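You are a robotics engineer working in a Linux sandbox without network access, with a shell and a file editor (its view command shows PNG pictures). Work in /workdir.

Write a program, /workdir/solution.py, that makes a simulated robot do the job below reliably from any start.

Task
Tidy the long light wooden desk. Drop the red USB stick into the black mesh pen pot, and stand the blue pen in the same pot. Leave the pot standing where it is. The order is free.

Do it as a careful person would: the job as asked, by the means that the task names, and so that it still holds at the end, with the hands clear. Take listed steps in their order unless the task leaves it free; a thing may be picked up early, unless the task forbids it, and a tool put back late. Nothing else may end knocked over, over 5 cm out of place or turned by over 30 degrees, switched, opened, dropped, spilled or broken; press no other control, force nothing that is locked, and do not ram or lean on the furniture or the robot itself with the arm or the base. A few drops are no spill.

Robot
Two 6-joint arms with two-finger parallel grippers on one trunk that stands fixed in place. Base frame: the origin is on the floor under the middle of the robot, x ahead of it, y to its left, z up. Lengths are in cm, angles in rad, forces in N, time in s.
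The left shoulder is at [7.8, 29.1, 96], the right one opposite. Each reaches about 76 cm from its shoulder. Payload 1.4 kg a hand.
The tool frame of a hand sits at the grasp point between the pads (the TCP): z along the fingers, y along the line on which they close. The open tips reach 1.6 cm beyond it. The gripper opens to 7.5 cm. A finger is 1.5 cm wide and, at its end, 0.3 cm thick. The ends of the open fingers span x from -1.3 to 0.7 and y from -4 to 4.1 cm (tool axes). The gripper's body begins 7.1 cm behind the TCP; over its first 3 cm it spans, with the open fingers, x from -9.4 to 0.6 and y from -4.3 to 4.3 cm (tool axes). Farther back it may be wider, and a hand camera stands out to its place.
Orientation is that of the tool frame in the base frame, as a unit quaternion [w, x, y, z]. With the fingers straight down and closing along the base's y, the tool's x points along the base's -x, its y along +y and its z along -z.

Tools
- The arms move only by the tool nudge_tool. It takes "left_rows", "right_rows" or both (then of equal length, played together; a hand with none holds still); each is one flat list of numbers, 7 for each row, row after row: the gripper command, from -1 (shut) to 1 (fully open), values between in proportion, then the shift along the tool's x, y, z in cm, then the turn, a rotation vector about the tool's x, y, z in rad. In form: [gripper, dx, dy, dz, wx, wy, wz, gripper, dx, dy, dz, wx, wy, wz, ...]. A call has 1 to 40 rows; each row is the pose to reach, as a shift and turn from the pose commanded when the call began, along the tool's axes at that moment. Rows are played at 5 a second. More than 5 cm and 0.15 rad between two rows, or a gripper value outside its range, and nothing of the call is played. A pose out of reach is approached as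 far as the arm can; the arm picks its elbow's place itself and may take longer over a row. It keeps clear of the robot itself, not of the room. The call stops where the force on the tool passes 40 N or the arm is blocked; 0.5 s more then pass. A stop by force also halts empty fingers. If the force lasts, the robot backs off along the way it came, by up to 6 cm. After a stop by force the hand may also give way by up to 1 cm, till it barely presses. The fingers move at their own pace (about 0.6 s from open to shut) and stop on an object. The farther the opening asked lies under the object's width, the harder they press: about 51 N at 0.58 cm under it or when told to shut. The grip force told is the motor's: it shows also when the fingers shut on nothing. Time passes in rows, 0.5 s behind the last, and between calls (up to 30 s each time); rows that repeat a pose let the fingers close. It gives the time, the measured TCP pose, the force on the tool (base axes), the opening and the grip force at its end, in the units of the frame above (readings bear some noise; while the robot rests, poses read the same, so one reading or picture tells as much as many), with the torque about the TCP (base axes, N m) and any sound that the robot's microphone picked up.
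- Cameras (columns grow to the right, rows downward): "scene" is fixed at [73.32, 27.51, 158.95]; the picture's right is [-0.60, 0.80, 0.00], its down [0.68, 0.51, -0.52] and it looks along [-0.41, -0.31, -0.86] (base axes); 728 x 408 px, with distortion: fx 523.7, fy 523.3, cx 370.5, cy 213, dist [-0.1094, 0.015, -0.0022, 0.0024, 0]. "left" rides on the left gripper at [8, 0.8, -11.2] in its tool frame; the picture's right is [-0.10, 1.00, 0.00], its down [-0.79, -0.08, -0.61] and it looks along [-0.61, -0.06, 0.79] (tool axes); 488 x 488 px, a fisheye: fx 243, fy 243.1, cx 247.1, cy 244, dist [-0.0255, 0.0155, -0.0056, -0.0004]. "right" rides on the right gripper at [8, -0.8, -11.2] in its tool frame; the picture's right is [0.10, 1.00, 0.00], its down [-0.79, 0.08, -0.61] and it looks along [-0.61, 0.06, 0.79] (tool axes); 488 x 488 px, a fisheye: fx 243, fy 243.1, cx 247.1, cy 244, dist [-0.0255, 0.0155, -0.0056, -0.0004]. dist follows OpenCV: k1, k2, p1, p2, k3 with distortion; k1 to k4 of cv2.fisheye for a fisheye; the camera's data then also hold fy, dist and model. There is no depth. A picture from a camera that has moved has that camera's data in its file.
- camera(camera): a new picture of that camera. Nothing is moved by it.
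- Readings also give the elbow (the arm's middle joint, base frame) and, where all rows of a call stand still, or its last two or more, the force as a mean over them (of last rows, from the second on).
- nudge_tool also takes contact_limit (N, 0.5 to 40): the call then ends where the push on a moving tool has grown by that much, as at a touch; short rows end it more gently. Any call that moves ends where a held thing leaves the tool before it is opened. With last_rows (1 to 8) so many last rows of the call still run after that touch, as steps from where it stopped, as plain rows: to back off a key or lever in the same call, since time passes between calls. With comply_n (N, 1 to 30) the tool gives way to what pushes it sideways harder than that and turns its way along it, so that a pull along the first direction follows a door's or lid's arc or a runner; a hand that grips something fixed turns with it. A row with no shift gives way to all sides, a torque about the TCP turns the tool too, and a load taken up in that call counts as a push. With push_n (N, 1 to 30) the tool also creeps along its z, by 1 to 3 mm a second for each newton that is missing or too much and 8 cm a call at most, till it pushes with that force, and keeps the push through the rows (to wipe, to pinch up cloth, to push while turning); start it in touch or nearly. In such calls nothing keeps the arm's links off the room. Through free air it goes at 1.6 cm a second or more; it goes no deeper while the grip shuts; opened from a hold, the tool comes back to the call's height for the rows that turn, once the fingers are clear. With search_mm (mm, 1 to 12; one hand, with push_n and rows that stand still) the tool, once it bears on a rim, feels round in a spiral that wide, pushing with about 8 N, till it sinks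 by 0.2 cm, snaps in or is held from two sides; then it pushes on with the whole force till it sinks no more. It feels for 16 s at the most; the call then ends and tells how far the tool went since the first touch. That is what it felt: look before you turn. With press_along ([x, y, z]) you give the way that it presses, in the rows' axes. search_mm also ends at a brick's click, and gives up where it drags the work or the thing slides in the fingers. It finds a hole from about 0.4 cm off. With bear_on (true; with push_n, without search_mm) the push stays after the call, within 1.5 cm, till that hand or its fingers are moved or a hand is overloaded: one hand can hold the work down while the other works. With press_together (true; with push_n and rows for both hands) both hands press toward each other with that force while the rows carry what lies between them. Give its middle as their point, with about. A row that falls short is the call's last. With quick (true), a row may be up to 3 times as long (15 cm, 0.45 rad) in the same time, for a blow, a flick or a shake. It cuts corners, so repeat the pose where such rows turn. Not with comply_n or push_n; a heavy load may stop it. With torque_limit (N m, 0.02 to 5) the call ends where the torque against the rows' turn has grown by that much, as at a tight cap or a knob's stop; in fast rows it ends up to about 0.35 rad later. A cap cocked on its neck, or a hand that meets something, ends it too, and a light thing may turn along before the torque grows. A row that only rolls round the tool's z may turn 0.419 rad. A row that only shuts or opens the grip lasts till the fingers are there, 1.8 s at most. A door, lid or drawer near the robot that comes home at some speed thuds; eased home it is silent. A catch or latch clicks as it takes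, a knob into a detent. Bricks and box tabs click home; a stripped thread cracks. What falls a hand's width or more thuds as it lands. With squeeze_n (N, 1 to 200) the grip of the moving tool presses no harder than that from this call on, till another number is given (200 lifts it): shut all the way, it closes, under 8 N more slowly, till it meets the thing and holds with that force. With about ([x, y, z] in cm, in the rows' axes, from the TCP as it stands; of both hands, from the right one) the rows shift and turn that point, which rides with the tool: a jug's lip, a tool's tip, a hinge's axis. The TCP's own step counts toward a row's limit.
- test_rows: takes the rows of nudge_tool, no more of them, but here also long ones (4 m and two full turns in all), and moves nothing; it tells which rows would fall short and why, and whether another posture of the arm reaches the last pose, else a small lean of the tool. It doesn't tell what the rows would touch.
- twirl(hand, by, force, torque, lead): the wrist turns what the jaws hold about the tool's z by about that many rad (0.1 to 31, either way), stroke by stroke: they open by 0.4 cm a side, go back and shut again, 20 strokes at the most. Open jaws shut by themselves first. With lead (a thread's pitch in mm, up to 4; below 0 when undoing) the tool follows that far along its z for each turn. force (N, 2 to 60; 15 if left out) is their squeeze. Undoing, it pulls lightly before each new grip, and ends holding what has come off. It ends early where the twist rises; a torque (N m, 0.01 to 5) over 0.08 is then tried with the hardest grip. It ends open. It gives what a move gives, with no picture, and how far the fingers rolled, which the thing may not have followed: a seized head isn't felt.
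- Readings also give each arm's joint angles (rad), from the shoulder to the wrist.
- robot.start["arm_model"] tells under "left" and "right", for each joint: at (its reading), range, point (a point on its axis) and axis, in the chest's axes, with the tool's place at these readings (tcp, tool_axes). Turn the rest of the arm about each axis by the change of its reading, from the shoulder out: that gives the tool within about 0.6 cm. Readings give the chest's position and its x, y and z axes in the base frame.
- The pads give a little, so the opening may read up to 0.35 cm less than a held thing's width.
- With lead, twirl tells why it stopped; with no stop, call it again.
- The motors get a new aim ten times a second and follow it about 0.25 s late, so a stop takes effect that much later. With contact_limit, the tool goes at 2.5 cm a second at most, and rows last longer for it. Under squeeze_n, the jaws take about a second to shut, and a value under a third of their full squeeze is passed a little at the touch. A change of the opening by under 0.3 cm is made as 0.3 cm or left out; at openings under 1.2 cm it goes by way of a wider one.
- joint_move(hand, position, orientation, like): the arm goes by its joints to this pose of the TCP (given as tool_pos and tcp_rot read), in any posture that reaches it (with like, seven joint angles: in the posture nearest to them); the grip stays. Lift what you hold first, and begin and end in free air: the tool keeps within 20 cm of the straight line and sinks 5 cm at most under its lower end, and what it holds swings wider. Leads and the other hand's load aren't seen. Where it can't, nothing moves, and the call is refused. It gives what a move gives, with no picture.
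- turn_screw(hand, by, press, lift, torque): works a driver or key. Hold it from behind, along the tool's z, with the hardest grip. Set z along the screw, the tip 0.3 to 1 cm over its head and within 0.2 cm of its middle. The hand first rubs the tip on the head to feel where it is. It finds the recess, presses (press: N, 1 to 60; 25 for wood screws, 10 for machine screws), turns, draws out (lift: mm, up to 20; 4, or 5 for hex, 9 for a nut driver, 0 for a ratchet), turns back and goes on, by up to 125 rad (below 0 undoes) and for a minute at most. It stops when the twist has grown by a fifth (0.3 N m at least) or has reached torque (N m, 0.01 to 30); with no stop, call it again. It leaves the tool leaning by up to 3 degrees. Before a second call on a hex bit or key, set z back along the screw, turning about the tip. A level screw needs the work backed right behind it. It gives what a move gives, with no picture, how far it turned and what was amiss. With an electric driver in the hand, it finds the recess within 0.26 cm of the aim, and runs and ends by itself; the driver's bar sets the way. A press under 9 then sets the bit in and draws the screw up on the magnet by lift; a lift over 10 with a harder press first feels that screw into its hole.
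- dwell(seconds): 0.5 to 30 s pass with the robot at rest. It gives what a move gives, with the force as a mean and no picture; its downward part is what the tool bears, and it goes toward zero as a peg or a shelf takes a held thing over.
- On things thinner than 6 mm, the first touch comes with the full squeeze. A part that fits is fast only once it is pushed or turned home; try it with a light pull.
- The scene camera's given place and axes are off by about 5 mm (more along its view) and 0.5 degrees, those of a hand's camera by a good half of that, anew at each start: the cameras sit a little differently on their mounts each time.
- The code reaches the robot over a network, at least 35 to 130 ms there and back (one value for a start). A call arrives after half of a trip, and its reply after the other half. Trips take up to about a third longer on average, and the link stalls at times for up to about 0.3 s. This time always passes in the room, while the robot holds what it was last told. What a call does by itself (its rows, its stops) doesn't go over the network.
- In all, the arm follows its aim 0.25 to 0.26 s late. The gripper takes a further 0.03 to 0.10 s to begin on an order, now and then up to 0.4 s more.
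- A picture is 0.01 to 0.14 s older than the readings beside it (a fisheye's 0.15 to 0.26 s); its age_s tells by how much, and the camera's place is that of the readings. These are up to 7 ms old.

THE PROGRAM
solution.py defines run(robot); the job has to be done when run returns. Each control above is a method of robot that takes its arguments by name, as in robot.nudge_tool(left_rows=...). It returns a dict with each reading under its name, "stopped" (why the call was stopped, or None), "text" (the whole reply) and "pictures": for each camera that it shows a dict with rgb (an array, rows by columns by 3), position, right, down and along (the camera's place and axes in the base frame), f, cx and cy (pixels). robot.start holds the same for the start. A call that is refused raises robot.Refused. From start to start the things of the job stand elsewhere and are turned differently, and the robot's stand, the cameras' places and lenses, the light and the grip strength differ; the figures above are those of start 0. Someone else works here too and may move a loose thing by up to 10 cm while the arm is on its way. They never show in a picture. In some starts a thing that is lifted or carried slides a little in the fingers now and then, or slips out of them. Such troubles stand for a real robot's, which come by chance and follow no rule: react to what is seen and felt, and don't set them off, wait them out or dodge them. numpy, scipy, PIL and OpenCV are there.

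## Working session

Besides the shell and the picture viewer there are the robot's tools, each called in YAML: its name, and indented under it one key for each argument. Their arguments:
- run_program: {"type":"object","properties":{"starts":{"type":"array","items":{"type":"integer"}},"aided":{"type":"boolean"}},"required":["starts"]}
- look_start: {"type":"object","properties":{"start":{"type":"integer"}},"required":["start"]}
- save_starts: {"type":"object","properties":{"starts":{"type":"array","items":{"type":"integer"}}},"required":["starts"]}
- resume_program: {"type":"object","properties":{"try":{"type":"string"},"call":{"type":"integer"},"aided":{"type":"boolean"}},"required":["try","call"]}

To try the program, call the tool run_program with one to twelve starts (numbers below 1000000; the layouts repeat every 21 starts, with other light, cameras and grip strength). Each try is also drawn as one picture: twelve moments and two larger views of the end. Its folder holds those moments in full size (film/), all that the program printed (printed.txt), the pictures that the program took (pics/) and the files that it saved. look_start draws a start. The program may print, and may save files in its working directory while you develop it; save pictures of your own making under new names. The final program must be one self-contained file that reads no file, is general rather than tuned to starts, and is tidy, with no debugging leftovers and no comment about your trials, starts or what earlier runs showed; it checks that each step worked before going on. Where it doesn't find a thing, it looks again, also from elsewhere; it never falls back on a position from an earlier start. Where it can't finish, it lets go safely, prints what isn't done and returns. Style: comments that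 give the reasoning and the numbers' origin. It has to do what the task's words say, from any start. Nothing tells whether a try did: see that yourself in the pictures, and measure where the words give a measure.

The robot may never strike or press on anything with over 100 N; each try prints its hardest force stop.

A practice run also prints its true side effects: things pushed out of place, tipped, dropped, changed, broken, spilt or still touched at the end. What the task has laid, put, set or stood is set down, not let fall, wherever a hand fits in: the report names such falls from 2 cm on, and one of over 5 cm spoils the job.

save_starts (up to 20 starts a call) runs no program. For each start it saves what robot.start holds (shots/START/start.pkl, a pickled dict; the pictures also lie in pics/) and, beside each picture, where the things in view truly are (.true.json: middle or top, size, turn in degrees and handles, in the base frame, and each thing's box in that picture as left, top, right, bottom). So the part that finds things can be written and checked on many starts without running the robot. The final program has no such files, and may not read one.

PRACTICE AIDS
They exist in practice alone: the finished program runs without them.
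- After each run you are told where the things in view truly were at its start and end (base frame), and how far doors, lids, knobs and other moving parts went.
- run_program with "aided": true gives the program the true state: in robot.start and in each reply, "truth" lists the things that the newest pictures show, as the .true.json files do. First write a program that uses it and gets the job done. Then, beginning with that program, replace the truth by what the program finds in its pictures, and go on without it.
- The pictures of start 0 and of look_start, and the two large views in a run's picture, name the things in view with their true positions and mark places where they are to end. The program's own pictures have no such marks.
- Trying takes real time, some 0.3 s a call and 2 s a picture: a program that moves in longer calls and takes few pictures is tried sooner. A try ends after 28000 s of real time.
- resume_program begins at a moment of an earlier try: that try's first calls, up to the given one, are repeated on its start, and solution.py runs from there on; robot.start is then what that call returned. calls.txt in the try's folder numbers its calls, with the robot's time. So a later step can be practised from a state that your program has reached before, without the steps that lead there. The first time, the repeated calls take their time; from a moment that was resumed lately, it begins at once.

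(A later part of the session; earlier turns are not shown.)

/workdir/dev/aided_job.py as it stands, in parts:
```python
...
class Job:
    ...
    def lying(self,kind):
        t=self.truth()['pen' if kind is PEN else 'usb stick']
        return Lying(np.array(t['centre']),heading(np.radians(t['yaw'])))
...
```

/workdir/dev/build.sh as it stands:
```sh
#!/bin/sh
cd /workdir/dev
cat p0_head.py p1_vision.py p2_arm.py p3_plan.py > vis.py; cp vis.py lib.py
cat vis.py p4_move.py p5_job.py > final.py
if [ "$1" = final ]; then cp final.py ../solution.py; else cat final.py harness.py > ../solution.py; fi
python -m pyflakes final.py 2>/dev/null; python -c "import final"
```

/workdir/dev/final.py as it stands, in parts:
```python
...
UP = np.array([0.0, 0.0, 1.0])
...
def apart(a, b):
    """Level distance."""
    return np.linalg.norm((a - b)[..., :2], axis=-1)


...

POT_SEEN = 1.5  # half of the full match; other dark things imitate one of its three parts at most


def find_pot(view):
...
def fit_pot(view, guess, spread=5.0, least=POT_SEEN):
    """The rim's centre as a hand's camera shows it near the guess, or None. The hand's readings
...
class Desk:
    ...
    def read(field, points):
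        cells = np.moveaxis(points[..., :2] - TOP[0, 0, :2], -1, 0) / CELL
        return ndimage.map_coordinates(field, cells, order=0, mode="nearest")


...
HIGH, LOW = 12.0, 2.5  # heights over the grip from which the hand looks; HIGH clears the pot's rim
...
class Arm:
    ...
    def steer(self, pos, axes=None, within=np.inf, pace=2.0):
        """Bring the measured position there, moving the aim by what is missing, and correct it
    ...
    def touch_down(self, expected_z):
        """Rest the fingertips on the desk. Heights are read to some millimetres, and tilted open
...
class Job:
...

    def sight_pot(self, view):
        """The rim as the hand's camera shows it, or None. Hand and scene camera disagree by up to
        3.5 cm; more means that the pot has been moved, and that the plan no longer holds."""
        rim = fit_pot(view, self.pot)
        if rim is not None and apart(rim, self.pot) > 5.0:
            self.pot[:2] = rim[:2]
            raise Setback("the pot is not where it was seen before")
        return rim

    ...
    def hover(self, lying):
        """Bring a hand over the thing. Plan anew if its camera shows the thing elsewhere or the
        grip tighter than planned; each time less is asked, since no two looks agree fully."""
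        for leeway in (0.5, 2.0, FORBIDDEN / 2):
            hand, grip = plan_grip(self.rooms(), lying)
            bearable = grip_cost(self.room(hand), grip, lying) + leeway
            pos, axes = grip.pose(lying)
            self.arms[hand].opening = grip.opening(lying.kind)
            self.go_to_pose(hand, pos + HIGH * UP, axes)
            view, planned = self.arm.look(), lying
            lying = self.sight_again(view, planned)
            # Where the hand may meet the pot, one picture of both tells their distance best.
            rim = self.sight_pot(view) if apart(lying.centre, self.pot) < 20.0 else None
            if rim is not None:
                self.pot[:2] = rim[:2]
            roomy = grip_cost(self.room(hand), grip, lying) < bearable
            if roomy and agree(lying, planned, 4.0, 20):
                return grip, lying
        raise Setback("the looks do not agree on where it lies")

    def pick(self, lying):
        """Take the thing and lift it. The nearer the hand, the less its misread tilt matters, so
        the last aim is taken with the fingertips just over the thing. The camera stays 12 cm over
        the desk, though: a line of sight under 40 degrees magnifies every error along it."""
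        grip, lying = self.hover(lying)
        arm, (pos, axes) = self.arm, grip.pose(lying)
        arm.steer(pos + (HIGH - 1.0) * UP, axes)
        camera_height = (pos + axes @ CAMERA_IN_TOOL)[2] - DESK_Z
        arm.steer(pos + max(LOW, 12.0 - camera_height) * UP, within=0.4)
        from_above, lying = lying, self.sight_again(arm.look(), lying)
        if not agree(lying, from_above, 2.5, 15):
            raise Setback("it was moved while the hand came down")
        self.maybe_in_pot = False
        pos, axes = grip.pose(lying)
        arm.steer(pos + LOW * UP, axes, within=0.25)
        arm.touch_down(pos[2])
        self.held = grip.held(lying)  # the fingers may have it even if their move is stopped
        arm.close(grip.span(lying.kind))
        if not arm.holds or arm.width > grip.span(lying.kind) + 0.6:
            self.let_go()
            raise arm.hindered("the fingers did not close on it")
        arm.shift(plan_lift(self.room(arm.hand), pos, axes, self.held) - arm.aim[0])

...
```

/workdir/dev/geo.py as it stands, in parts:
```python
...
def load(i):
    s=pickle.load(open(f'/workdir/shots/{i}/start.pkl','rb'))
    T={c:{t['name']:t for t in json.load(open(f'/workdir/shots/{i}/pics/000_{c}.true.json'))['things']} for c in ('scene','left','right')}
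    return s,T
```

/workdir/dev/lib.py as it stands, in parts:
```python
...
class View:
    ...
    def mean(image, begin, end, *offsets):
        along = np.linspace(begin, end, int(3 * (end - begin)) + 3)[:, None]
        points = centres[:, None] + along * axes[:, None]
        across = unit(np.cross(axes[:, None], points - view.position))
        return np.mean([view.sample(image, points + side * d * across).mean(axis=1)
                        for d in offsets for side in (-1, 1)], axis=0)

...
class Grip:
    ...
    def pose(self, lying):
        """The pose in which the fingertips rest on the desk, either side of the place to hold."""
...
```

resume_program:
  try: "037_start712"
  call: 16

```text
start 712: the program ran to its end; ended at 27 s after 2 calls; force stops 0; side effects: none; picture: runs/040_start712/film.png
truly, at the start (base frame, cm): usb stick middle [59.1, -16.8, 70.4], turned 108.0 degrees; pen pot middle [45.3, -10.1, 74.9], turned 131.0 degrees; pen middle [46.8, 8.1, 70.5], turned -133.0 degrees
truly, at the end (base frame, cm): usb stick middle [59.1, -16.8, 70.4], turned 108.0 degrees; pen pot middle [45.3, -10.1, 74.9], turned 131.0 degrees; pen middle [46.8, 8.1, 70.5], turned -133.0 degrees; aa battery middle [70.9, -28.1, 70.7], turned 45.0 degrees; white tissue pack middle [79.9, -12.7, 74.4], turned 55.0 degrees; white paper tissue middle [79.8, -12.8, 81.7], its own corners [[85.1, -15.4, 75.2], [75.0, -9.6, 75.4], [73.3, -8.1, 88.1], [85.8, -17.7, 88.1]], 11% lying open; pink plastic box middle [29.4, 53.4, 75.5], turned 53.0 degrees
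{'right_tool_pos': [61.14, -16.9, 74.66], 'right_tcp_rot': [0.131, 0.591, 0.795, 0.035], 'right_contact_force': [7.2, 1.5, 0.3], 'right_torque': [-0.05, 0.02, -0.03], 'right_width': 3.99, 'right_grasp_force': 0.0, 'right_joint angles': [0.201, 1.246, 0.0, 0.798, 0.869, 1.719, 1.463], 'right_elbow': [32.52, -24.6, 104.4]}
```

resume_program:
  try: "037_start712"
  call: 18

```text
start 712: the program ran to its end; ended at 29 s after 2 calls; force stops 0; side effects: none; picture: runs/041_start712/film.png
truly, at the start (base frame, cm): usb stick middle [59.1, -16.8, 70.4], turned 108.0 degrees; pen pot middle [45.3, -10.1, 74.9], turned 131.0 degrees; pen middle [46.8, 8.1, 70.5], turned -133.0 degrees
truly, at the end (base frame, cm): usb stick middle [59.1, -16.8, 70.4], turned 108.0 degrees; pen pot middle [45.3, -10.1, 74.9], turned 131.0 degrees; pen middle [46.8, 8.1, 70.5], turned -133.0 degrees; aa battery middle [70.9, -28.1, 70.7], turned 45.0 degrees; white tissue pack middle [79.9, -12.7, 74.4], turned 55.0 degrees; white paper tissue middle [79.8, -12.8, 81.7], its own corners [[85.1, -15.4, 75.2], [75.0, -9.6, 75.4], [73.3, -8.1, 88.1], [85.8, -17.7, 88.1]], 11% lying open; pink plastic box middle [29.4, 53.4, 75.5], turned 53.0 degrees
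{'right_tool_pos': [60.2, -17.5, 74.54], 'right_tcp_rot': [0.125, 0.596, 0.793, 0.028], 'right_contact_force': [-8.3, -2.0, 0.3], 'right_torque': [0.01, -0.06, 0.04], 'right_width': 3.99, 'right_grasp_force': 0.1, 'right_joint angles': [0.194, 1.204, 0.0, 0.881, 0.845, 1.719, 1.466], 'right_elbow': [32.19, -24.88, 105.48]}
```

resume_program:
  try: "037_start712"
  call: 19

```text
start 712: the program ran to its end; ended at 30 s after 2 calls; force stops 0; side effects: none; picture: runs/042_start712/film.png
truly, at the start (base frame, cm): usb stick middle [59.1, -16.8, 70.4], turned 108.0 degrees; pen pot middle [45.3, -10.1, 74.9], turned 131.0 degrees; pen middle [46.8, 8.1, 70.5], turned -133.0 degrees
truly, at the end (base frame, cm): usb stick middle [59.1, -16.8, 70.4], turned 108.0 degrees; pen pot middle [45.3, -10.1, 74.9], turned 131.0 degrees; pen middle [46.8, 8.1, 70.5], turned -133.0 degrees; aa battery middle [70.9, -28.1, 70.7], turned 45.0 degrees; white tissue pack middle [79.9, -12.7, 74.4], turned 55.0 degrees; white paper tissue middle [79.8, -12.8, 81.7], its own corners [[85.1, -15.4, 75.2], [75.0, -9.6, 75.4], [73.3, -8.1, 88.1], [85.8, -17.7, 88.1]], 11% lying open; pink plastic box middle [29.4, 53.4, 75.5], turned 53.0 degrees
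{'right_tool_pos': [60.76, -17.43, 73.97], 'right_tcp_rot': [0.132, 0.596, 0.791, 0.035], 'right_contact_force': [-9.3, -2.1, 2.8], 'right_torque': [-0.01, 0.02, 0.03], 'right_width': 3.99, 'right_grasp_force': 0.1, 'right_joint angles': [0.192, 1.22, 0.0, 0.878, 0.812, 1.719, 1.466], 'right_elbow': [32.29, -24.88, 105.08]}
```

resume_program:
  try: "037_start712"
  call: 23

```text
start 712: the program ran to its end; ended at 34 s after 2 calls; force stops 0; side effects: usb stick is still touched; picture: runs/043_start712/film.png
truly, at the start (base frame, cm): usb stick middle [59.1, -16.8, 70.4], turned 108.0 degrees; pen pot middle [45.3, -10.1, 74.9], turned 131.0 degrees; pen middle [46.8, 8.1, 70.5], turned -133.0 degrees
truly, at the end (base frame, cm): usb stick middle [59.1, -16.8, 70.4], turned 108.0 degrees; pen pot middle [45.3, -10.1, 74.9], turned 131.0 degrees; pen middle [46.8, 8.1, 70.5], turned -133.0 degrees; aa battery middle [70.9, -28.1, 70.7], turned 45.0 degrees; white tissue pack middle [79.9, -12.7, 74.4], turned 55.0 degrees; white paper tissue middle [79.8, -12.8, 81.7], its own corners [[85.1, -15.4, 75.2], [75.0, -9.6, 75.4], [73.3, -8.1, 88.1], [85.8, -17.7, 88.1]], 11% lying open; pink plastic box middle [29.4, 53.4, 75.5], turned 53.0 degrees
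{'right_tool_pos': [60.84, -17.41, 73.32], 'right_tcp_rot': [0.133, 0.596, 0.791, 0.036], 'right_contact_force': [-9.0, -2.1, 5.7], 'right_torque': [-0.06, 0.15, 0.01], 'right_width': 3.99, 'right_grasp_force': 0.4, 'right_joint angles': [0.192, 1.234, 0.0, 0.878, 0.796, 1.719, 1.466], 'right_elbow': [32.39, -24.88, 104.68]}
```

resume_program:
  try: "037_start712"
  call: 39

```text
start 712: the program ran to its end; ended at 64 s after 2 calls; force stops 0; side effects: none; picture: runs/044_start712/film.png
truly, at the start (base frame, cm): usb stick middle [59.1, -16.8, 70.4], turned 108.0 degrees; pen pot middle [45.3, -10.1, 74.9], turned 131.0 degrees; pen middle [46.8, 8.1, 70.5], turned -133.0 degrees
truly, at the end (base frame, cm): usb stick middle [59.6, -16.8, 70.4], turned 108.0 degrees; pen pot middle [45.3, -10.1, 74.9], turned 131.0 degrees; pen middle [46.8, 8.1, 70.5], turned -133.0 degrees; aa battery middle [70.9, -28.1, 70.7], turned 45.0 degrees; white tissue pack middle [79.9, -12.7, 74.4], turned 55.0 degrees; white paper tissue middle [79.8, -12.8, 81.7], its own corners [[85.1, -15.4, 75.2], [75.0, -9.6, 75.4], [73.3, -8.1, 88.1], [85.8, -17.7, 88.1]], 11% lying open; pink plastic box middle [29.4, 53.4, 75.5], turned 53.0 degrees
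{'right_tool_pos': [61.85, -15.48, 75.9], 'right_tcp_rot': [-0.161, 0.796, -0.58, 0.066], 'right_contact_force': [-10.7, -3.9, 2.9], 'right_torque': [0.01, -0.08, 0.05], 'right_width': 3.96, 'right_grasp_force': 0.1, 'right_joint angles': [0.307, 1.126, 0.0, 1.03, 0.646, 1.489, -1.564], 'right_elbow': [30.59, -22.18, 107.38]}
```

resume_program:
  try: "037_start712"
  call: 42

```text
start 712: the program ran to its end; ended at 67 s after 2 calls; force stops 0; side effects: usb stick is still touched; picture: runs/045_start712/film.png
truly, at the start (base frame, cm): usb stick middle [59.1, -16.8, 70.4], turned 108.0 degrees; pen pot middle [45.3, -10.1, 74.9], turned 131.0 degrees; pen middle [46.8, 8.1, 70.5], turned -133.0 degrees
truly, at the end (base frame, cm): usb stick middle [60.8, -16.5, 70.4], turned 108.0 degrees; pen pot middle [45.3, -10.1, 74.9], turned 131.0 degrees; pen middle [46.8, 8.1, 70.5], turned -133.0 degrees; aa battery middle [70.9, -28.1, 70.7], turned 45.0 degrees; white tissue pack middle [79.9, -12.7, 74.4], turned 55.0 degrees; white paper tissue middle [79.8, -12.8, 81.7], its own corners [[85.1, -15.4, 75.2], [75.0, -9.6, 75.4], [73.3, -8.1, 88.1], [85.8, -17.7, 88.1]], 11% lying open; pink plastic box middle [29.4, 53.4, 75.5], turned 53.0 degrees
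{'right_tool_pos': [62.63, -15.29, 73.57], 'right_tcp_rot': [-0.165, 0.795, -0.579, 0.074], 'right_contact_force': [-8.4, -3.0, 9.0], 'right_torque': [-0.08, 0.3, 0.03], 'right_width': 3.96, 'right_grasp_force': 0.1, 'right_joint angles': [0.307, 1.194, 0.0, 0.997, 0.593, 1.496, -1.56], 'right_elbow': [31.29, -21.88, 105.68]}
```

```bash
cd /workdir/dev; ./build.sh final; cat t_drift.py; echo ------; cat harness.py; echo -----; cat moves.py
```

```text
import pickle,glob,sys,numpy as np,base,os
from final import *
A=[]
for d in sorted(glob.glob('/workdir/runs/'+sys.argv[1])):
    if not os.path.exists(d+'/scores.pkl'): continue
    S,M=pickle.load(open(d+'/scores.pkl','rb')); last=None; td=None; cl=None;ns=0
    for n,h,r in M+[('','left',None)]:
        if n.startswith('shift<steer<pick'): last=base.pose(r,h); td=None; ns+=1
        elif 'touch_down<pick' in n: td=base.pose(r,h)
        elif n.startswith('set_opening<pick') or n.startswith('set_opening<close'): cl=(base.pose(r,h),r[h+'_width'])
        elif cl is not None and td is not None:
            dr=(td[0]-last[0])*[1,1,0]; y=td[1][:,1]; x=td[1][:,0]
            A.append((dr@x,dr@y,cl[1],np.degrees(np.arcsin(y[2])),cl[0][0][2]-td[0][2],ns))
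            if cl[1]<.5 or abs(dr@y)>.55: print(d[-12:],h,td[0].round(1),np.round(A[-1],2))
            cl=None; ns=0
A=np.array(A); print(len(A),'misses',(A[:,2]<.5).sum()); print(np.percentile(abs(A[:,:2]),[50,90,99,100],axis=0))
------


import pickle as _pickle, traceback as _tb, sys as _sys
class _Rec:
    def __init__(s, robot):
        s._r=robot; s.start=robot.start; s.Refused=robot.Refused; s.log=[]; s.tag=''; s.last=robot.start
        s.moves=[]; s.truth={}; s._t(robot.start)
        for c,p in robot.start['pictures'].items(): s._p(c,p,'start')
    def _t(s,r):
        for t in r.get('truth',[]) or []: s.truth[t['name']]=t
    def _p(s,c,p,tag):
        s.log.append(dict(tag=tag,cam=c,pic=p,truth=dict(s.truth),reading={k:v for k,v in s.last.items() if k not in('pictures','text','truth')}))
    def camera(s,camera):
        r=s._r.camera(camera=camera); s._t(r)
        f=_sys._getframe(1); names=[]
        while f and len(names)<5: names.append(f.f_code.co_name); f=f.f_back
        s._p(camera,r['pictures'][camera],s.tag or '<'.join(names[1:])); return r
    def __getattr__(s,n):
        def call(**k):
            r=getattr(s._r,n)(**k); s._t(r)
            if 'left_tool_pos' in r: s.last=r
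            f=_sys._getframe(1); names=[]
            while f and len(names)<8: names.append(f.f_code.co_name); f=f.f_back
            s.moves.append(('<'.join(x for x in names if x not in('nudge','play','glide','run','put_in_pot')),list(k)[0][:-5],{a:b for a,b in r.items() if a not in('pictures','text','truth')}))
            x=r['text'].split('chest axes')[-1].split('\n',1)[1:]
            if x and x[0].strip() and 'so far' not in x[0]: print('   [robot]',r.get('time'),x[0].strip()[:200])
            return r
        return call
_scores=[]; _climb=climb; _cur=[None]
def climb(*a):
    b,sc=_climb(*a); f=_sys._getframe(1); n=[]
    while f and len(n)<3: n.append(f.f_code.co_name); f=f.f_back
    k=_sys._getframe(1).f_locals.get('kind')
    _scores.append(('<'.join(n),k.name if k else '',float(sc),len(_cur[0].log)-1,b.tolist())); return b,sc
_run=run
def run(robot):
    rec=_cur[0]=_Rec(robot)
    try: _run(rec)
    finally: _pickle.dump(rec.log,open('log.pkl','wb')); _pickle.dump((_scores,rec.moves),open('scores.pkl','wb'))
-----
import pickle,sys,numpy as np,base
S,M=pickle.load(open(f'/workdir/runs/{sys.argv[1]}/scores.pkl','rb'))
t0,t1=map(float,sys.argv[2:4])
for n,h,r in M:
    if t0<=r['time']<=t1:
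        p,R=base.pose(r,h); print(f"{r['time']:6.1f} {h[0]} {n:45s}",p,'z',R[:,2].round(2),'w',r[h+'_width'],'F',r[h+'_contact_force'],r['stopped'] or '')
```

```bash
cd /workdir/dev; cat > t_drift2.py <<'E'
import pickle,glob,sys,numpy as np,base,os
A=[]
for d in sorted(sum((glob.glob('/workdir/runs/'+p) for p in sys.argv[1:]),[])):
    if not os.path.exists(d+'/scores.pkl'): continue
    S,M=pickle.load(open(d+'/scores.pkl','rb')); last=None; td=[]
    for n,h,r in M+[('',"left",None)]:
        if n.startswith('shift<steer<pick') or n.startswith('shift<steer<<') : last=base.pose(r,h); td=[]
        elif 'touch_down<pick' in n: td.append(base.pose(r,h)); hand=h
        elif td:
            p,R=td[-1]; y=R[:,1]*[1,1,0]; sh=np.array([7.8,29.1 if hand=='left' else -29.1,96])
            out=(p-sh)*[1,1,0]; reach=np.linalg.norm(out); dr=(p-last[0])*[1,1,0]
            A.append((reach,dr@out/reach,dr@y,last[0][2]-p[2],len(td))); 
            if abs(dr@y)>.5: print(d[-12:],hand,p.round(1),np.round(A[-1],2),n[:30])
            td=[]
A=np.array(A); print(len(A))
for lo,hi in ((0,30),(30,40),(40,48),(48,53),(53,70)):
    m=(A[:,0]>=lo)&(A[:,0]<hi)
    if m.any(): print(lo,hi,m.sum(),'outward mean %.2f sd %.2f max %.2f'%(A[m,1].mean(),A[m,1].std(),abs(A[m,1]).max()),'across fingers p90 %.2f max %.2f'%(np.percentile(abs(A[m,2]),90),abs(A[m,2]).max()),'drop %.2f calls %.1f'%(A[m,3].mean(),A[m,4].mean()))
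E
python3 t_drift2.py '01[5-8]*' '02[0256]*'
```

```text
015_start220 right [55.4 -9.8 72.5] [51.38  0.49 -0.51  1.66  6.  ] set_opening<pick<<module>
015_start220 right [40.7  3.8 71.7] [46.52  0.61  0.61  2.41  8.  ] set_opening<pick<<module>
016_start229 right [ 60.2 -15.8  72.2] [54.03  0.66 -0.65  2.46  2.  ] set_opening<pick<<module>
016_start236 left [47.4 -5.6 72.3] [52.66  0.55 -0.53  2.16  7.  ] set_opening<pick<<module>
016_start236 left [47.4 -5.6 72.1] [52.65  0.54 -0.52  2.37  2.  ] set_opening<pick<<module>
016_start247 left [25.3 25.5 71.8] [17.9   0.46 -0.51  2.49  2.  ] set_opening<pick<<module>
018_start312 right [ 45.1 -22.8  71.5] [37.79  0.81 -0.6   2.41  8.  ] set_opening<pick<<module>
018_start313 right [ 60.1 -17.   72.4] [53.69  0.52  0.51  1.94  6.  ] set_opening<pick<<module>
018_start318 right [54.3 -8.5 71.7] [50.85  0.69  0.67  2.43  8.  ] set_opening<pick<<module>
020_start411 left [61.3 16.8 73. ] [54.87  0.85 -0.81  1.68  6.  ] set_opening<close<pick
020_start411 left [60.6 16.4 73. ] [54.26  0.57 -0.53  1.49  5.  ] set_opening<close<pick
020_start418 right [ 59.5 -16.   72.3] [53.33  0.51 -0.51  1.79  7.  ] set_opening<close<pick
022_start453 left [57.8 21.9 71.9] [50.57  0.53 -0.52  2.33  7.  ] set_opening<close<pick
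026_start501 left [47.9 -3.  72.3] [51.35  0.75  0.65  1.46  7.  ] set_opening<close<pick
026_start502 right [ 60.9 -16.9  73.3] [54.47  0.55  0.51  1.26  4.  ] set_opening<close<pick
026_start502 right [ 62.7 -15.2  73.7] [56.61  0.74 -0.7   0.78  3.  ] shift<back_off<recover
026_start503 right [ 58.3 -22.1  71.8] [50.96  0.62 -0.58  2.42  8.  ] set_opening<close<pick
026_start508 right [52.4 -4.9 71.9] [50.76  0.56 -0.58  2.76  7.  ] set_opening<close<pick
279
0 30 29 outward mean 0.08 sd 0.19 max 0.46 across fingers p90 0.35 max 0.51 drop 2.47 calls 4.6
30 40 62 outward mean 0.10 sd 0.21 max 0.81 across fingers p90 0.29 max 0.60 drop 2.47 calls 5.3
40 48 61 outward mean 0.16 sd 0.21 max 0.61 across fingers p90 0.40 max 0.61 drop 2.41 calls 5.7
48 53 63 outward mean 0.16 sd 0.26 max 0.75 across fingers p90 0.52 max 0.67 drop 2.31 calls 5.3
53 70 64 outward mean 0.13 sd 0.28 max 0.85 across fingers p90 0.50 max 0.81 drop 2.07 calls 4.5
```

```bash
cd /workdir/dev; mkdir -p old/v7 && cp p?_*.py final.py old/v7/; python3 - <<'E'
s=open('p5_job.py').read()
def rep(a,b):
    global s
    assert s.count(a)==1,a; s=s.replace(a,b)
rep('''        arm.steer(pos + LOW * UP, axes, within=0.25)
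        arm.touch_down(pos[2])
        self.held''','''        arm.steer(pos + LOW * UP, axes, within=0.3)
        # Starting down, the shoulder lags behind the wrist and the hand drifts by up to 0.8 cm.
        arm.steer(pos + 1.2 * UP, within=0.25)  # just before the fingertips pass the thing
        arm.touch_down(pos[2])
        self.held''')
rep('''    def sight_pot(self, view):''','''    def sight_pot(self, view, least=POT_SEEN):''')
rep('''        rim = fit_pot(view, self.pot)
''','''        rim = fit_pot(view, self.pot, least=least)
''')
rep('''rim = self.sight_pot(view) if apart(lying.centre, self.pot) < 20.0 else None''',
    '''rim = self.sight_pot(view, POT_WHOLE) if apart(lying.centre, self.pot) < 20.0 else None''')
open('p5_job.py','w').write(s)
s=open('p1_vision.py').read()
rep('''other dark things imitate one of its three parts at most
''','''other dark things imitate one of its three parts at most
POT_WHOLE = 2.0  # takes all three parts; a half hidden pot can be placed centimetres off
''')
open('p1_vision.py','w').write(s)
E
./build.sh; awk 'length>100' final.py; diff old/v7/final.py final.py
```

```text
250a251
> POT_WHOLE = 2.0  # takes all three parts; a half hidden pot can be placed centimetres off
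1086c1087
<     def sight_pot(self, view):
---
>     def sight_pot(self, view, least=POT_SEEN):
1089c1090
<         rim = fit_pot(view, self.pot)
---
>         rim = fit_pot(view, self.pot, least=least)
1138c1139
<             rim = self.sight_pot(view) if apart(lying.centre, self.pot) < 20.0 else None
---
>             rim = self.sight_pot(view, POT_WHOLE) if apart(lying.centre, self.pot) < 20.0 else None
1160c1161,1163
<         arm.steer(pos + LOW * UP, axes, within=0.25)
---
>         arm.steer(pos + LOW * UP, axes, within=0.3)
>         # Starting down, the shoulder lags behind the wrist and the hand drifts by up to 0.8 cm.
>         arm.steer(pos + 1.2 * UP, within=0.25)  # just before the fingertips pass the thing
```

run_program:
  starts: [712,649,502,313,229,418,503,318,508,720,220,453]

```text
start 712: the program ran to its end; ended at 145 s after 100 calls; force stops 0; side effects: none; picture: runs/046_start712/film.png
truly, at the start (base frame, cm): usb stick middle [59.1, -16.8, 70.4], turned 108.0 degrees; pen pot middle [45.3, -10.1, 74.9], turned 131.0 degrees; pen middle [46.8, 8.1, 70.5], turned -133.0 degrees
truly, at the end (base frame, cm): usb stick middle [44.1, -9.2, 70.8], turned -134.0 degrees; pen pot middle [45.3, -10.1, 74.9], turned 131.0 degrees; pen middle [45.1, -12.2, 77.1], turned -90.0 degrees; pink plastic box middle [29.4, 53.4, 75.5], turned 53.0 degrees
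The USB stick is in the pot.
The pen: the left arm did not get through its move (None).
Backing off: the left arm did not get through its move (None).
The pen is in the pot.

start 649: the program ran to its end; ended at 151 s after 94 calls; force stops 0; side effects: none; picture: runs/046_start649/film.png
truly, at the start (base frame, cm): usb stick middle [59.1, -16.8, 70.4], turned 108.0 degrees; pen pot middle [45.3, -10.1, 74.9], turned 131.0 degrees; pen middle [46.8, 8.1, 70.5], turned -133.0 degrees
truly, at the end (base frame, cm): usb stick middle [44.7, -10.9, 70.8], turned 159.0 degrees; pen pot middle [45.4, -10.1, 74.9], turned 131.0 degrees; pen middle [46.1, -10.7, 76.4], turned -56.0 degrees; pink plastic box middle [29.4, 53.4, 75.5], turned 53.0 degrees
The USB stick: it was moved while the hand came down.
The USB stick is in the pot.
The pen is in the pot.

start 502: the program ran to its end; ended at 147 s after 93 calls; force stops 0; side effects: none; picture: runs/046_start502/film.png
truly, at the start (base frame, cm): usb stick middle [59.1, -16.8, 70.4], turned 108.0 degrees; pen pot middle [45.3, -10.1, 74.9], turned 131.0 degrees; pen middle [46.8, 8.1, 70.5], turned -133.0 degrees
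truly, at the end (base frame, cm): usb stick middle [45.9, -11.3, 70.8], turned -153.0 degrees; pen pot middle [45.4, -10.1, 74.9], turned 131.0 degrees; pen middle [45.9, -10.6, 76.2], turned -53.0 degrees; pink plastic box middle [29.4, 53.4, 75.5], turned 53.0 degrees
The USB stick: it was moved while the hand came down.
The USB stick is in the pot.
The pen is in the pot.

start 313: the program ran to its end; ended at 112 s after 81 calls; force stops 0; side effects: none; picture: runs/046_start313/film.png
truly, at the start (base frame, cm): usb stick middle [59.1, -16.8, 70.4], turned 108.0 degrees; pen pot middle [45.3, -10.1, 74.9], turned 131.0 degrees; pen middle [46.8, 8.1, 70.5], turned -133.0 degrees
truly, at the end (base frame, cm): usb stick middle [44.6, -10.4, 70.8], turned -88.0 degrees; pen pot middle [45.4, -10.1, 74.9], turned 131.0 degrees; pen middle [46.9, -12.0, 77.2], turned -53.0 degrees; pink plastic box middle [29.4, 53.4, 75.5], turned 53.0 degrees
The USB stick is in the pot.
The pen is in the pot.

start 229: the program ran to its end; ended at 149 s after 97 calls; force stops 0; side effects: none; picture: runs/046_start229/film.png
truly, at the start (base frame, cm): usb stick middle [59.1, -16.8, 70.4], turned 108.0 degrees; pen pot middle [45.3, -10.1, 74.9], turned 131.0 degrees; pen middle [46.8, 8.1, 70.5], turned -133.0 degrees
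truly, at the end (base frame, cm): usb stick middle [46.7, -11.6, 70.8], turned 7.0 degrees; pen pot middle [46.1, -11.6, 74.9], turned 131.0 degrees; pen middle [46.9, -13.9, 78.1], turned -64.0 degrees; pink plastic box middle [29.4, 53.4, 75.5], turned 53.0 degrees
The USB stick is in the pot.
The pen: it was moved while the hand came down.
The pen: it is not over the middle of the pot.
The pen is in the pot.

start 418: the program ran to its end; ended at 151 s after 89 calls; force stops 0; side effects: none; picture: runs/046_start418/film.png
truly, at the start (base frame, cm): usb stick middle [59.1, -16.8, 70.4], turned 108.0 degrees; pen pot middle [45.3, -10.1, 74.9], turned 131.0 degrees; pen middle [46.8, 8.1, 70.5], turned -133.0 degrees
truly, at the end (base frame, cm): usb stick middle [45.4, -11.0, 70.8], turned -68.0 degrees; pen pot middle [45.4, -10.3, 74.9], turned 131.0 degrees; pen middle [47.0, -12.3, 78.0], turned -52.0 degrees; pink plastic box middle [29.4, 53.4, 75.5], turned 53.0 degrees
The USB stick is in the pot.
The pen: it was moved while the hand came down.
The pen is in the pot.

start 503: the program ran to its end; ended at 103 s after 76 calls; force stops 0; side effects: none; picture: runs/046_start503/film.png
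truly, at the start (base frame, cm): usb stick middle [58.5, -22.1, 70.4], turned -67.0 degrees; pen pot middle [46.7, 3.5, 74.9], turned -12.0 degrees; pen middle [33.3, 19.7, 70.5], turned 3.0 degrees
truly, at the end (base frame, cm): usb stick middle [47.2, 3.3, 71.3], turned -111.0 degrees; pen pot middle [46.7, 3.6, 74.9], turned -12.0 degrees; pen middle [47.3, 3.4, 76.3], turned -23.0 degrees; pink plastic box middle [29.3, 60.5, 75.5], turned 53.0 degrees
The USB stick is in the pot.
The pen is in the pot.

start 318: the program ran to its end; ended at 150 s after 105 calls; force stops 0; side effects: none; picture: runs/046_start318/film.png
truly, at the start (base frame, cm): usb stick middle [51.1, -13.4, 70.4], turned -25.0 degrees; pen pot middle [39.0, -6.9, 74.9], turned -57.0 degrees; pen middle [23.5, 7.3, 70.5], turned -8.0 degrees; aa battery middle [51.9, -24.0, 70.7], turned 45.0 degrees
truly, at the end (base frame, cm): usb stick middle [40.0, -6.4, 70.8], turned 109.0 degrees; pen pot middle [39.0, -6.9, 74.9], turned -57.0 degrees; pen middle [39.2, -7.6, 76.3], turned -46.0 degrees; aa battery middle [51.9, -24.0, 70.7], turned 45.0 degrees; pink plastic box middle [25.8, 56.9, 75.5], turned 53.0 degrees; thick old television middle [71.2, 29.2, 99.0], turned -40.0 degrees
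The USB stick: it does not show under the hand.
The USB stick is in the pot.
   [robot] 92.2 stopped in row 8 (left hand): the held thing left the tool; the commanded pose is now the measured one
The pen: it slipped out of the fingers.
The pen is in the pot.

start 508: the program ran to its end; ended at 139 s after 94 calls; force stops 0; side effects: none; picture: runs/046_start508/film.png
truly, at the start (base frame, cm): usb stick middle [57.6, -26.2, 70.4], turned -69.0 degrees; pen pot middle [61.2, -3.0, 74.9], turned -98.0 degrees; pen middle [40.9, 2.6, 70.5], turned 15.0 degrees
truly, at the end (base frame, cm): usb stick middle [62.3, -3.1, 70.8], turned -78.0 degrees; pen pot middle [61.3, -3.0, 74.9], turned -98.0 degrees; pen middle [61.5, -3.9, 76.3], turned -26.0 degrees; pink plastic box middle [29.4, 53.4, 75.5], turned 53.0 degrees
The USB stick: the fingers did not close on it.
The USB stick is in the pot.
The pen is in the pot.

start 720: the program ran to its end; ended at 170 s after 114 calls; force stops 0; side effects: none; picture: runs/046_start720/film.png
truly, at the start (base frame, cm): usb stick middle [56.8, -29.3, 70.4], turned -179.0 degrees; pen pot middle [46.1, -16.0, 74.9], turned 7.0 degrees; pen middle [34.2, -2.7, 70.5], turned -11.0 degrees
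truly, at the end (base frame, cm): usb stick middle [45.9, -15.5, 70.8], turned -168.0 degrees; pen pot middle [46.1, -16.0, 74.9], turned 7.0 degrees; pen middle [46.7, -16.3, 76.2], turned -23.0 degrees; pink plastic box middle [25.8, 56.9, 75.5], turned 53.0 degrees; thick old television middle [71.2, 29.2, 99.0], turned -40.0 degrees
   [robot] 40.5 heard: thud
The USB stick is in the pot.
   [robot] 79.2 stopped in row 13 (left hand): the held thing left the tool; the commanded pose is now the measured one
The pen: it slipped out of the fingers.
The pen is in the pot.

start 220: the program ran to its end; ended at 189 s after 129 calls; force stops 0; side effects: none; picture: runs/046_start220/film.png
truly, at the start (base frame, cm): usb stick middle [56.1, -11.4, 70.4], turned -39.0 degrees; pen pot middle [57.0, 4.2, 74.9], turned 99.0 degrees; pen middle [36.6, 4.9, 70.5], turned -41.0 degrees
truly, at the end (base frame, cm): usb stick middle [57.0, 4.7, 70.8], turned 162.0 degrees; pen pot middle [57.1, 4.2, 74.9], turned 99.0 degrees; pen middle [56.2, 3.7, 76.5], turned -180.0 degrees; thick old television middle [71.2, 36.3, 99.0], turned -40.0 degrees
The USB stick is in the pot.
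   [robot] 86.2 stopped in row 7 (right hand): the held thing left the tool; the commanded pose is now the measured one
The pen: it slipped out of the fingers.
   [robot] 120.6 stopped in row 7 (right hand): the held thing left the tool; the commanded pose is now the measured one
The pen: it slipped out of the fingers.
The pen is in the pot.

start 453: the program ran to its end; ended at 189 s after 121 calls; force stops 0; side effects: none; picture: runs/046_start453/film.png
truly, at the start (base frame, cm): usb stick middle [56.3, -10.9, 70.4], turned -5.0 degrees; pen pot middle [53.0, -0.9, 74.9], turned -6.0 degrees; pen middle [62.0, 12.6, 70.5], turned 116.0 degrees
truly, at the end (base frame, cm): usb stick middle [52.5, -1.4, 70.8], turned -82.0 degrees; pen pot middle [53.2, -0.8, 74.9], turned -7.0 degrees; pen middle [55.4, -2.2, 78.0], turned -24.0 degrees
The USB stick is in the pot.
The pen: it was moved while the hand came down.
The pen: the fingers did not close on it.
The pen is in the pot.
```

```bash
cd /workdir/dev; python3 t_drift2.py '046*'; echo 229; python3 moves.py 046_start229 95 135 | cut -c1-170; echo 712; python3 moves.py 046_start712 85 140 | cut -c1-170
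```

```text
30
30 40 3 outward mean 0.06 sd 0.08 max 0.14 across fingers p90 0.10 max 0.10 drop 1.62 calls 4.7
40 48 11 outward mean 0.01 sd 0.10 max 0.19 across fingers p90 0.13 max 0.15 drop 1.16 calls 4.4
48 53 11 outward mean 0.09 sd 0.15 max 0.29 across fingers p90 0.18 max 0.28 drop 0.81 calls 3.9
53 70 5 outward mean 0.02 sd 0.13 max 0.22 across fingers p90 0.21 max 0.23 drop 0.31 calls 2.8
229
  96.8 l set_opening<close<pick                        [52.22  0.51 72.08] z [ 0.04 -0.33 -0.94] w 0.78 F [-5.0, 2.6, 5.1] 
  98.1 l set_opening<close<pick                        [52.22  0.51 72.08] z [ 0.04 -0.33 -0.94] w 0.78 F [-5.1, 3.1, 4.7] 
 100.5 l shift<pick                                    [52.02  0.58 82.93] z [ 0.   -0.32 -0.95] w 0.78 F [-1.8, 1.0, -1.4] 
 106.4 l travel<go<go_to_pose<place                    [38.22 -7.   91.95] z [ 0.78 -0.45 -0.44] w 0.78 F [1.7, -1.9, -3.3] 
 109.2 l shift<steer<place                             [ 46.41 -12.62  95.47] z [ 0.87 -0.5  -0.08] w 0.78 F [-2.7, 4.2, 0.6] 
 110.3 l shift<steer<place                             [ 46.69 -12.85  95.08] z [ 0.86 -0.5  -0.08] w 0.78 F [-4.2, 4.6, 1.2] 
 111.9 l shift<steer<place                             [ 46.5  -12.71  88.85] z [ 0.87 -0.5  -0.05] w 0.78 F [1.5, -2.8, 1.0] 
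 113.8 l shift<back_off<recover                        [ 46.38 -12.53  92.64] z [ 0.87 -0.5  -0.06] w 0.78 F [1.7, -3.1, -2.0] 
 121.2 l travel<go<go_to_pose<place                    [41.16 -3.83 92.91] z [ 0.46 -0.78 -0.42] w 0.78 F [0.1, 0.4, 1.6] 
 124.0 l shift<steer<place                             [ 45.72 -13.5   94.46] z [ 0.5  -0.86 -0.09] w 0.78 F [-2.6, 4.0, 0.0] 
 125.1 l shift<steer<place                             [ 46.05 -13.77  95.15] z [ 0.5  -0.86 -0.08] w 0.78 F [-2.6, 3.2, 1.2] 
 126.6 l shift<steer<place                             [ 45.67 -13.32  88.27] z [ 0.5  -0.86 -0.08] w 0.78 F [1.0, -1.1, 2.9] 
 128.2 l shift<steer<place                             [ 46.45 -14.34  87.77] z [ 0.5  -0.86 -0.07] w 0.78 F [-2.6, 3.9, 2.9] 
 129.0 l shift<steer<place                             [ 46.52 -14.8   87.83] z [ 0.5  -0.86 -0.07] w 0.78 F [-3.5, 5.1, 2.4] 
 130.6 l shift<steer<place                             [ 46.18 -14.4   84.54] z [ 0.5  -0.86 -0.08] w 0.78 F [-0.5, 0.2, 2.9] 
 131.3 l shift<sink<place                              [ 46.15 -14.34  84.05] z [ 0.5  -0.86 -0.08] w 0.78 F [-0.8, 0.7, 2.4] 
 132.1 l shift<sink<place                              [ 46.08 -14.3   83.66] z [ 0.5  -0.86 -0.08] w 0.78 F [-2.0, 1.7, 2.3] 
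 132.8 l shift<sink<place                              [ 46.14 -14.27  83.67] z [ 0.51 -0.86 -0.07] w 0.78 F [-3.6, 2.3, 4.0] 
 133.6 l shift<sink<place                              [ 46.15 -14.37  83.63] z [ 0.51 -0.86 -0.06] w 0.78 F [-3.9, 2.7, 4.9] 
712
  87.7 l shift<steer<place                             [ 46.15 -11.92  96.45] z [ 0.65 -0.65 -0.4 ] w 0.86 F [-3.8, 5.5, -0.2] 
  88.8 l shift<steer<place                             [ 46.28 -12.4   95.5 ] z [ 0.64 -0.65 -0.41] w 0.86 F [-4.9, 4.2, -0.8] 
  90.4 l shift<steer<place                             [ 46.22 -12.35  89.33] z [ 0.65 -0.65 -0.4 ] w 0.86 F [-2.1, 2.4, 3.1] 
  91.8 l shift<steer<place                             [ 45.92 -11.9   88.09] z [ 0.65 -0.65 -0.4 ] w 0.86 F [0.6, 0.0, 1.2] 
  93.3 l shift<steer<place                             [ 45.43 -11.45  84.91] z [ 0.65 -0.65 -0.4 ] w 0.86 F [-0.7, 0.5, 2.2] 
  94.1 l shift<sink<place                              [ 45.42 -11.43  84.53] z [ 0.65 -0.65 -0.4 ] w 0.86 F [-0.2, 0.5, 1.5] 
  94.9 l shift<sink<place                              [ 45.44 -11.55  84.29] z [ 0.65 -0.65 -0.39] w 0.86 F [0.4, -0.3, 1.4] 
  95.7 l shift<sink<place                              [ 45.49 -11.65  84.19] z [ 0.65 -0.65 -0.39] w 0.86 F [0.5, 0.7, 4.7] 
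  96.5 l shift<sink<place                              [ 45.64 -11.77  84.15] z [ 0.66 -0.66 -0.37] w 0.86 F [-1.2, 1.8, 2.7] 
  97.2 l shift<sink<place                              [ 45.79 -11.86  84.04] z [ 0.66 -0.66 -0.36] w 0.86 F [-0.5, 1.4, 2.5] 
  98.0 l shift<sink<place                              [ 45.9  -11.96  83.98] z [ 0.66 -0.66 -0.35] w 0.86 F [-0.2, 0.6, 3.7] 
  98.8 l shift<sink<place                              [ 46.01 -12.1   83.85] z [ 0.67 -0.66 -0.34] w 0.86 F [-3.9, 4.1, 5.3] 
  99.5 l shift<sink<place                              [ 46.1  -12.23  83.81] z [ 0.67 -0.67 -0.33] w 0.86 F [-1.4, 1.9, 3.6] 
 100.4 l shift<sink<place                              [ 46.16 -12.34  83.7 ] z [ 0.67 -0.67 -0.32] w 0.86 F [-1.0, 1.4, 4.9] 
 101.2 l shift<sink<place                              [ 46.27 -12.42  83.63] z [ 0.67 -0.67 -0.31] w 0.86 F [-1.6, 1.3, 5.2] 
 103.4 l shift<back_off<recover                        [ 45.85 -11.82  90.1 ] z [ 0.64 -0.64 -0.42] w 0.86 F [-0.3, 2.0, -3.4] 
 104.5 l shift<back_off<recover                        [ 45.93 -11.85  94.51] z [ 0.64 -0.64 -0.42] w 0.86 F [-1.2, 2.1, -2.6] 
 111.9 l travel<go<go_to_pose<place                    [44.52  0.19 94.55] z [ 0.24 -0.88 -0.42] w 0.86 F [-5.8, 3.3, -0.3] 
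 114.9 l shift<steer<place                             [ 45.4  -12.22  95.63] z [ 0.25 -0.95 -0.2 ] w 0.86 F [-4.1, 4.4, 0.8] 
 116.0 l shift<steer<place                             [ 45.26 -12.02  95.27] z [ 0.26 -0.95 -0.2 ] w 0.86 F [2.6, -2.1, -0.8] 
 116.8 l shift<steer<place                             [ 45.01 -11.83  95.31] z [ 0.25 -0.95 -0.2 ] w 0.86 F [4.6, -3.1, -2.2] 
 118.4 l shift<steer<place                             [ 44.9  -11.52  90.07] z [ 0.26 -0.95 -0.18] w 0.86 F [-0.6, -0.6, 2.9] 
 120.0 l shift<steer<place                             [ 45.   -10.96  88.41] z [ 0.26 -0.95 -0.19] w 0.86 F [-0.7, -0.9, 1.5] 
 121.6 l shift<steer<place                             [ 44.73 -10.51  84.84] z [ 0.26 -0.95 -0.19] w 0.86 F [0.5, 0.1, 3.3] 
 122.4 l shift<sink<place                              [ 44.7  -10.45  84.33] z [ 0.26 -0.95 -0.19] w 0.86 F [-0.1, 0.7, 1.3] 
 123.2 l shift<sink<place                              [ 44.68 -10.42  83.95] z [ 0.26 -0.95 -0.19] w 0.86 F [-0.9, 0.5, 2.2] 
 124.0 l shift<sink<place                              [ 44.69 -10.29  83.41] z [ 0.26 -0.95 -0.19] w 0.86 F [-4.2, 3.0, 5.0] 
 125.6 l set_opening<let_go<place                      [ 44.72 -10.26  83.42] z [ 0.26 -0.95 -0.19] w 2.15 F [-1.6, 1.1, 1.9] 
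 127.4 l shift<place                                   [43.33 -4.77 87.94] z [ 0.26 -0.95 -0.19] w 2.15 F [-0.5, -2.3, -3.5] 
 128.2 l shift<back_off<place                          [43.22 -4.73 89.06] z [ 0.26 -0.95 -0.19] w 2.15 F [3.8, -3.4, -4.8] 
 134.9 l travel<go<look_closely<shows_in_pot           [37.76 -3.62 95.02] z [ 0.44 -0.26 -0.86] w 2.15 F [0.0, 1.3, -0.3] 
 139.0 l travel<rest<go<look_closely<shows_in_pot      [29.46 26.54 99.61] z [ 0.34 -0.22 -0.91] w 2.15 F [1.9, -2.0, 2.1] 
```

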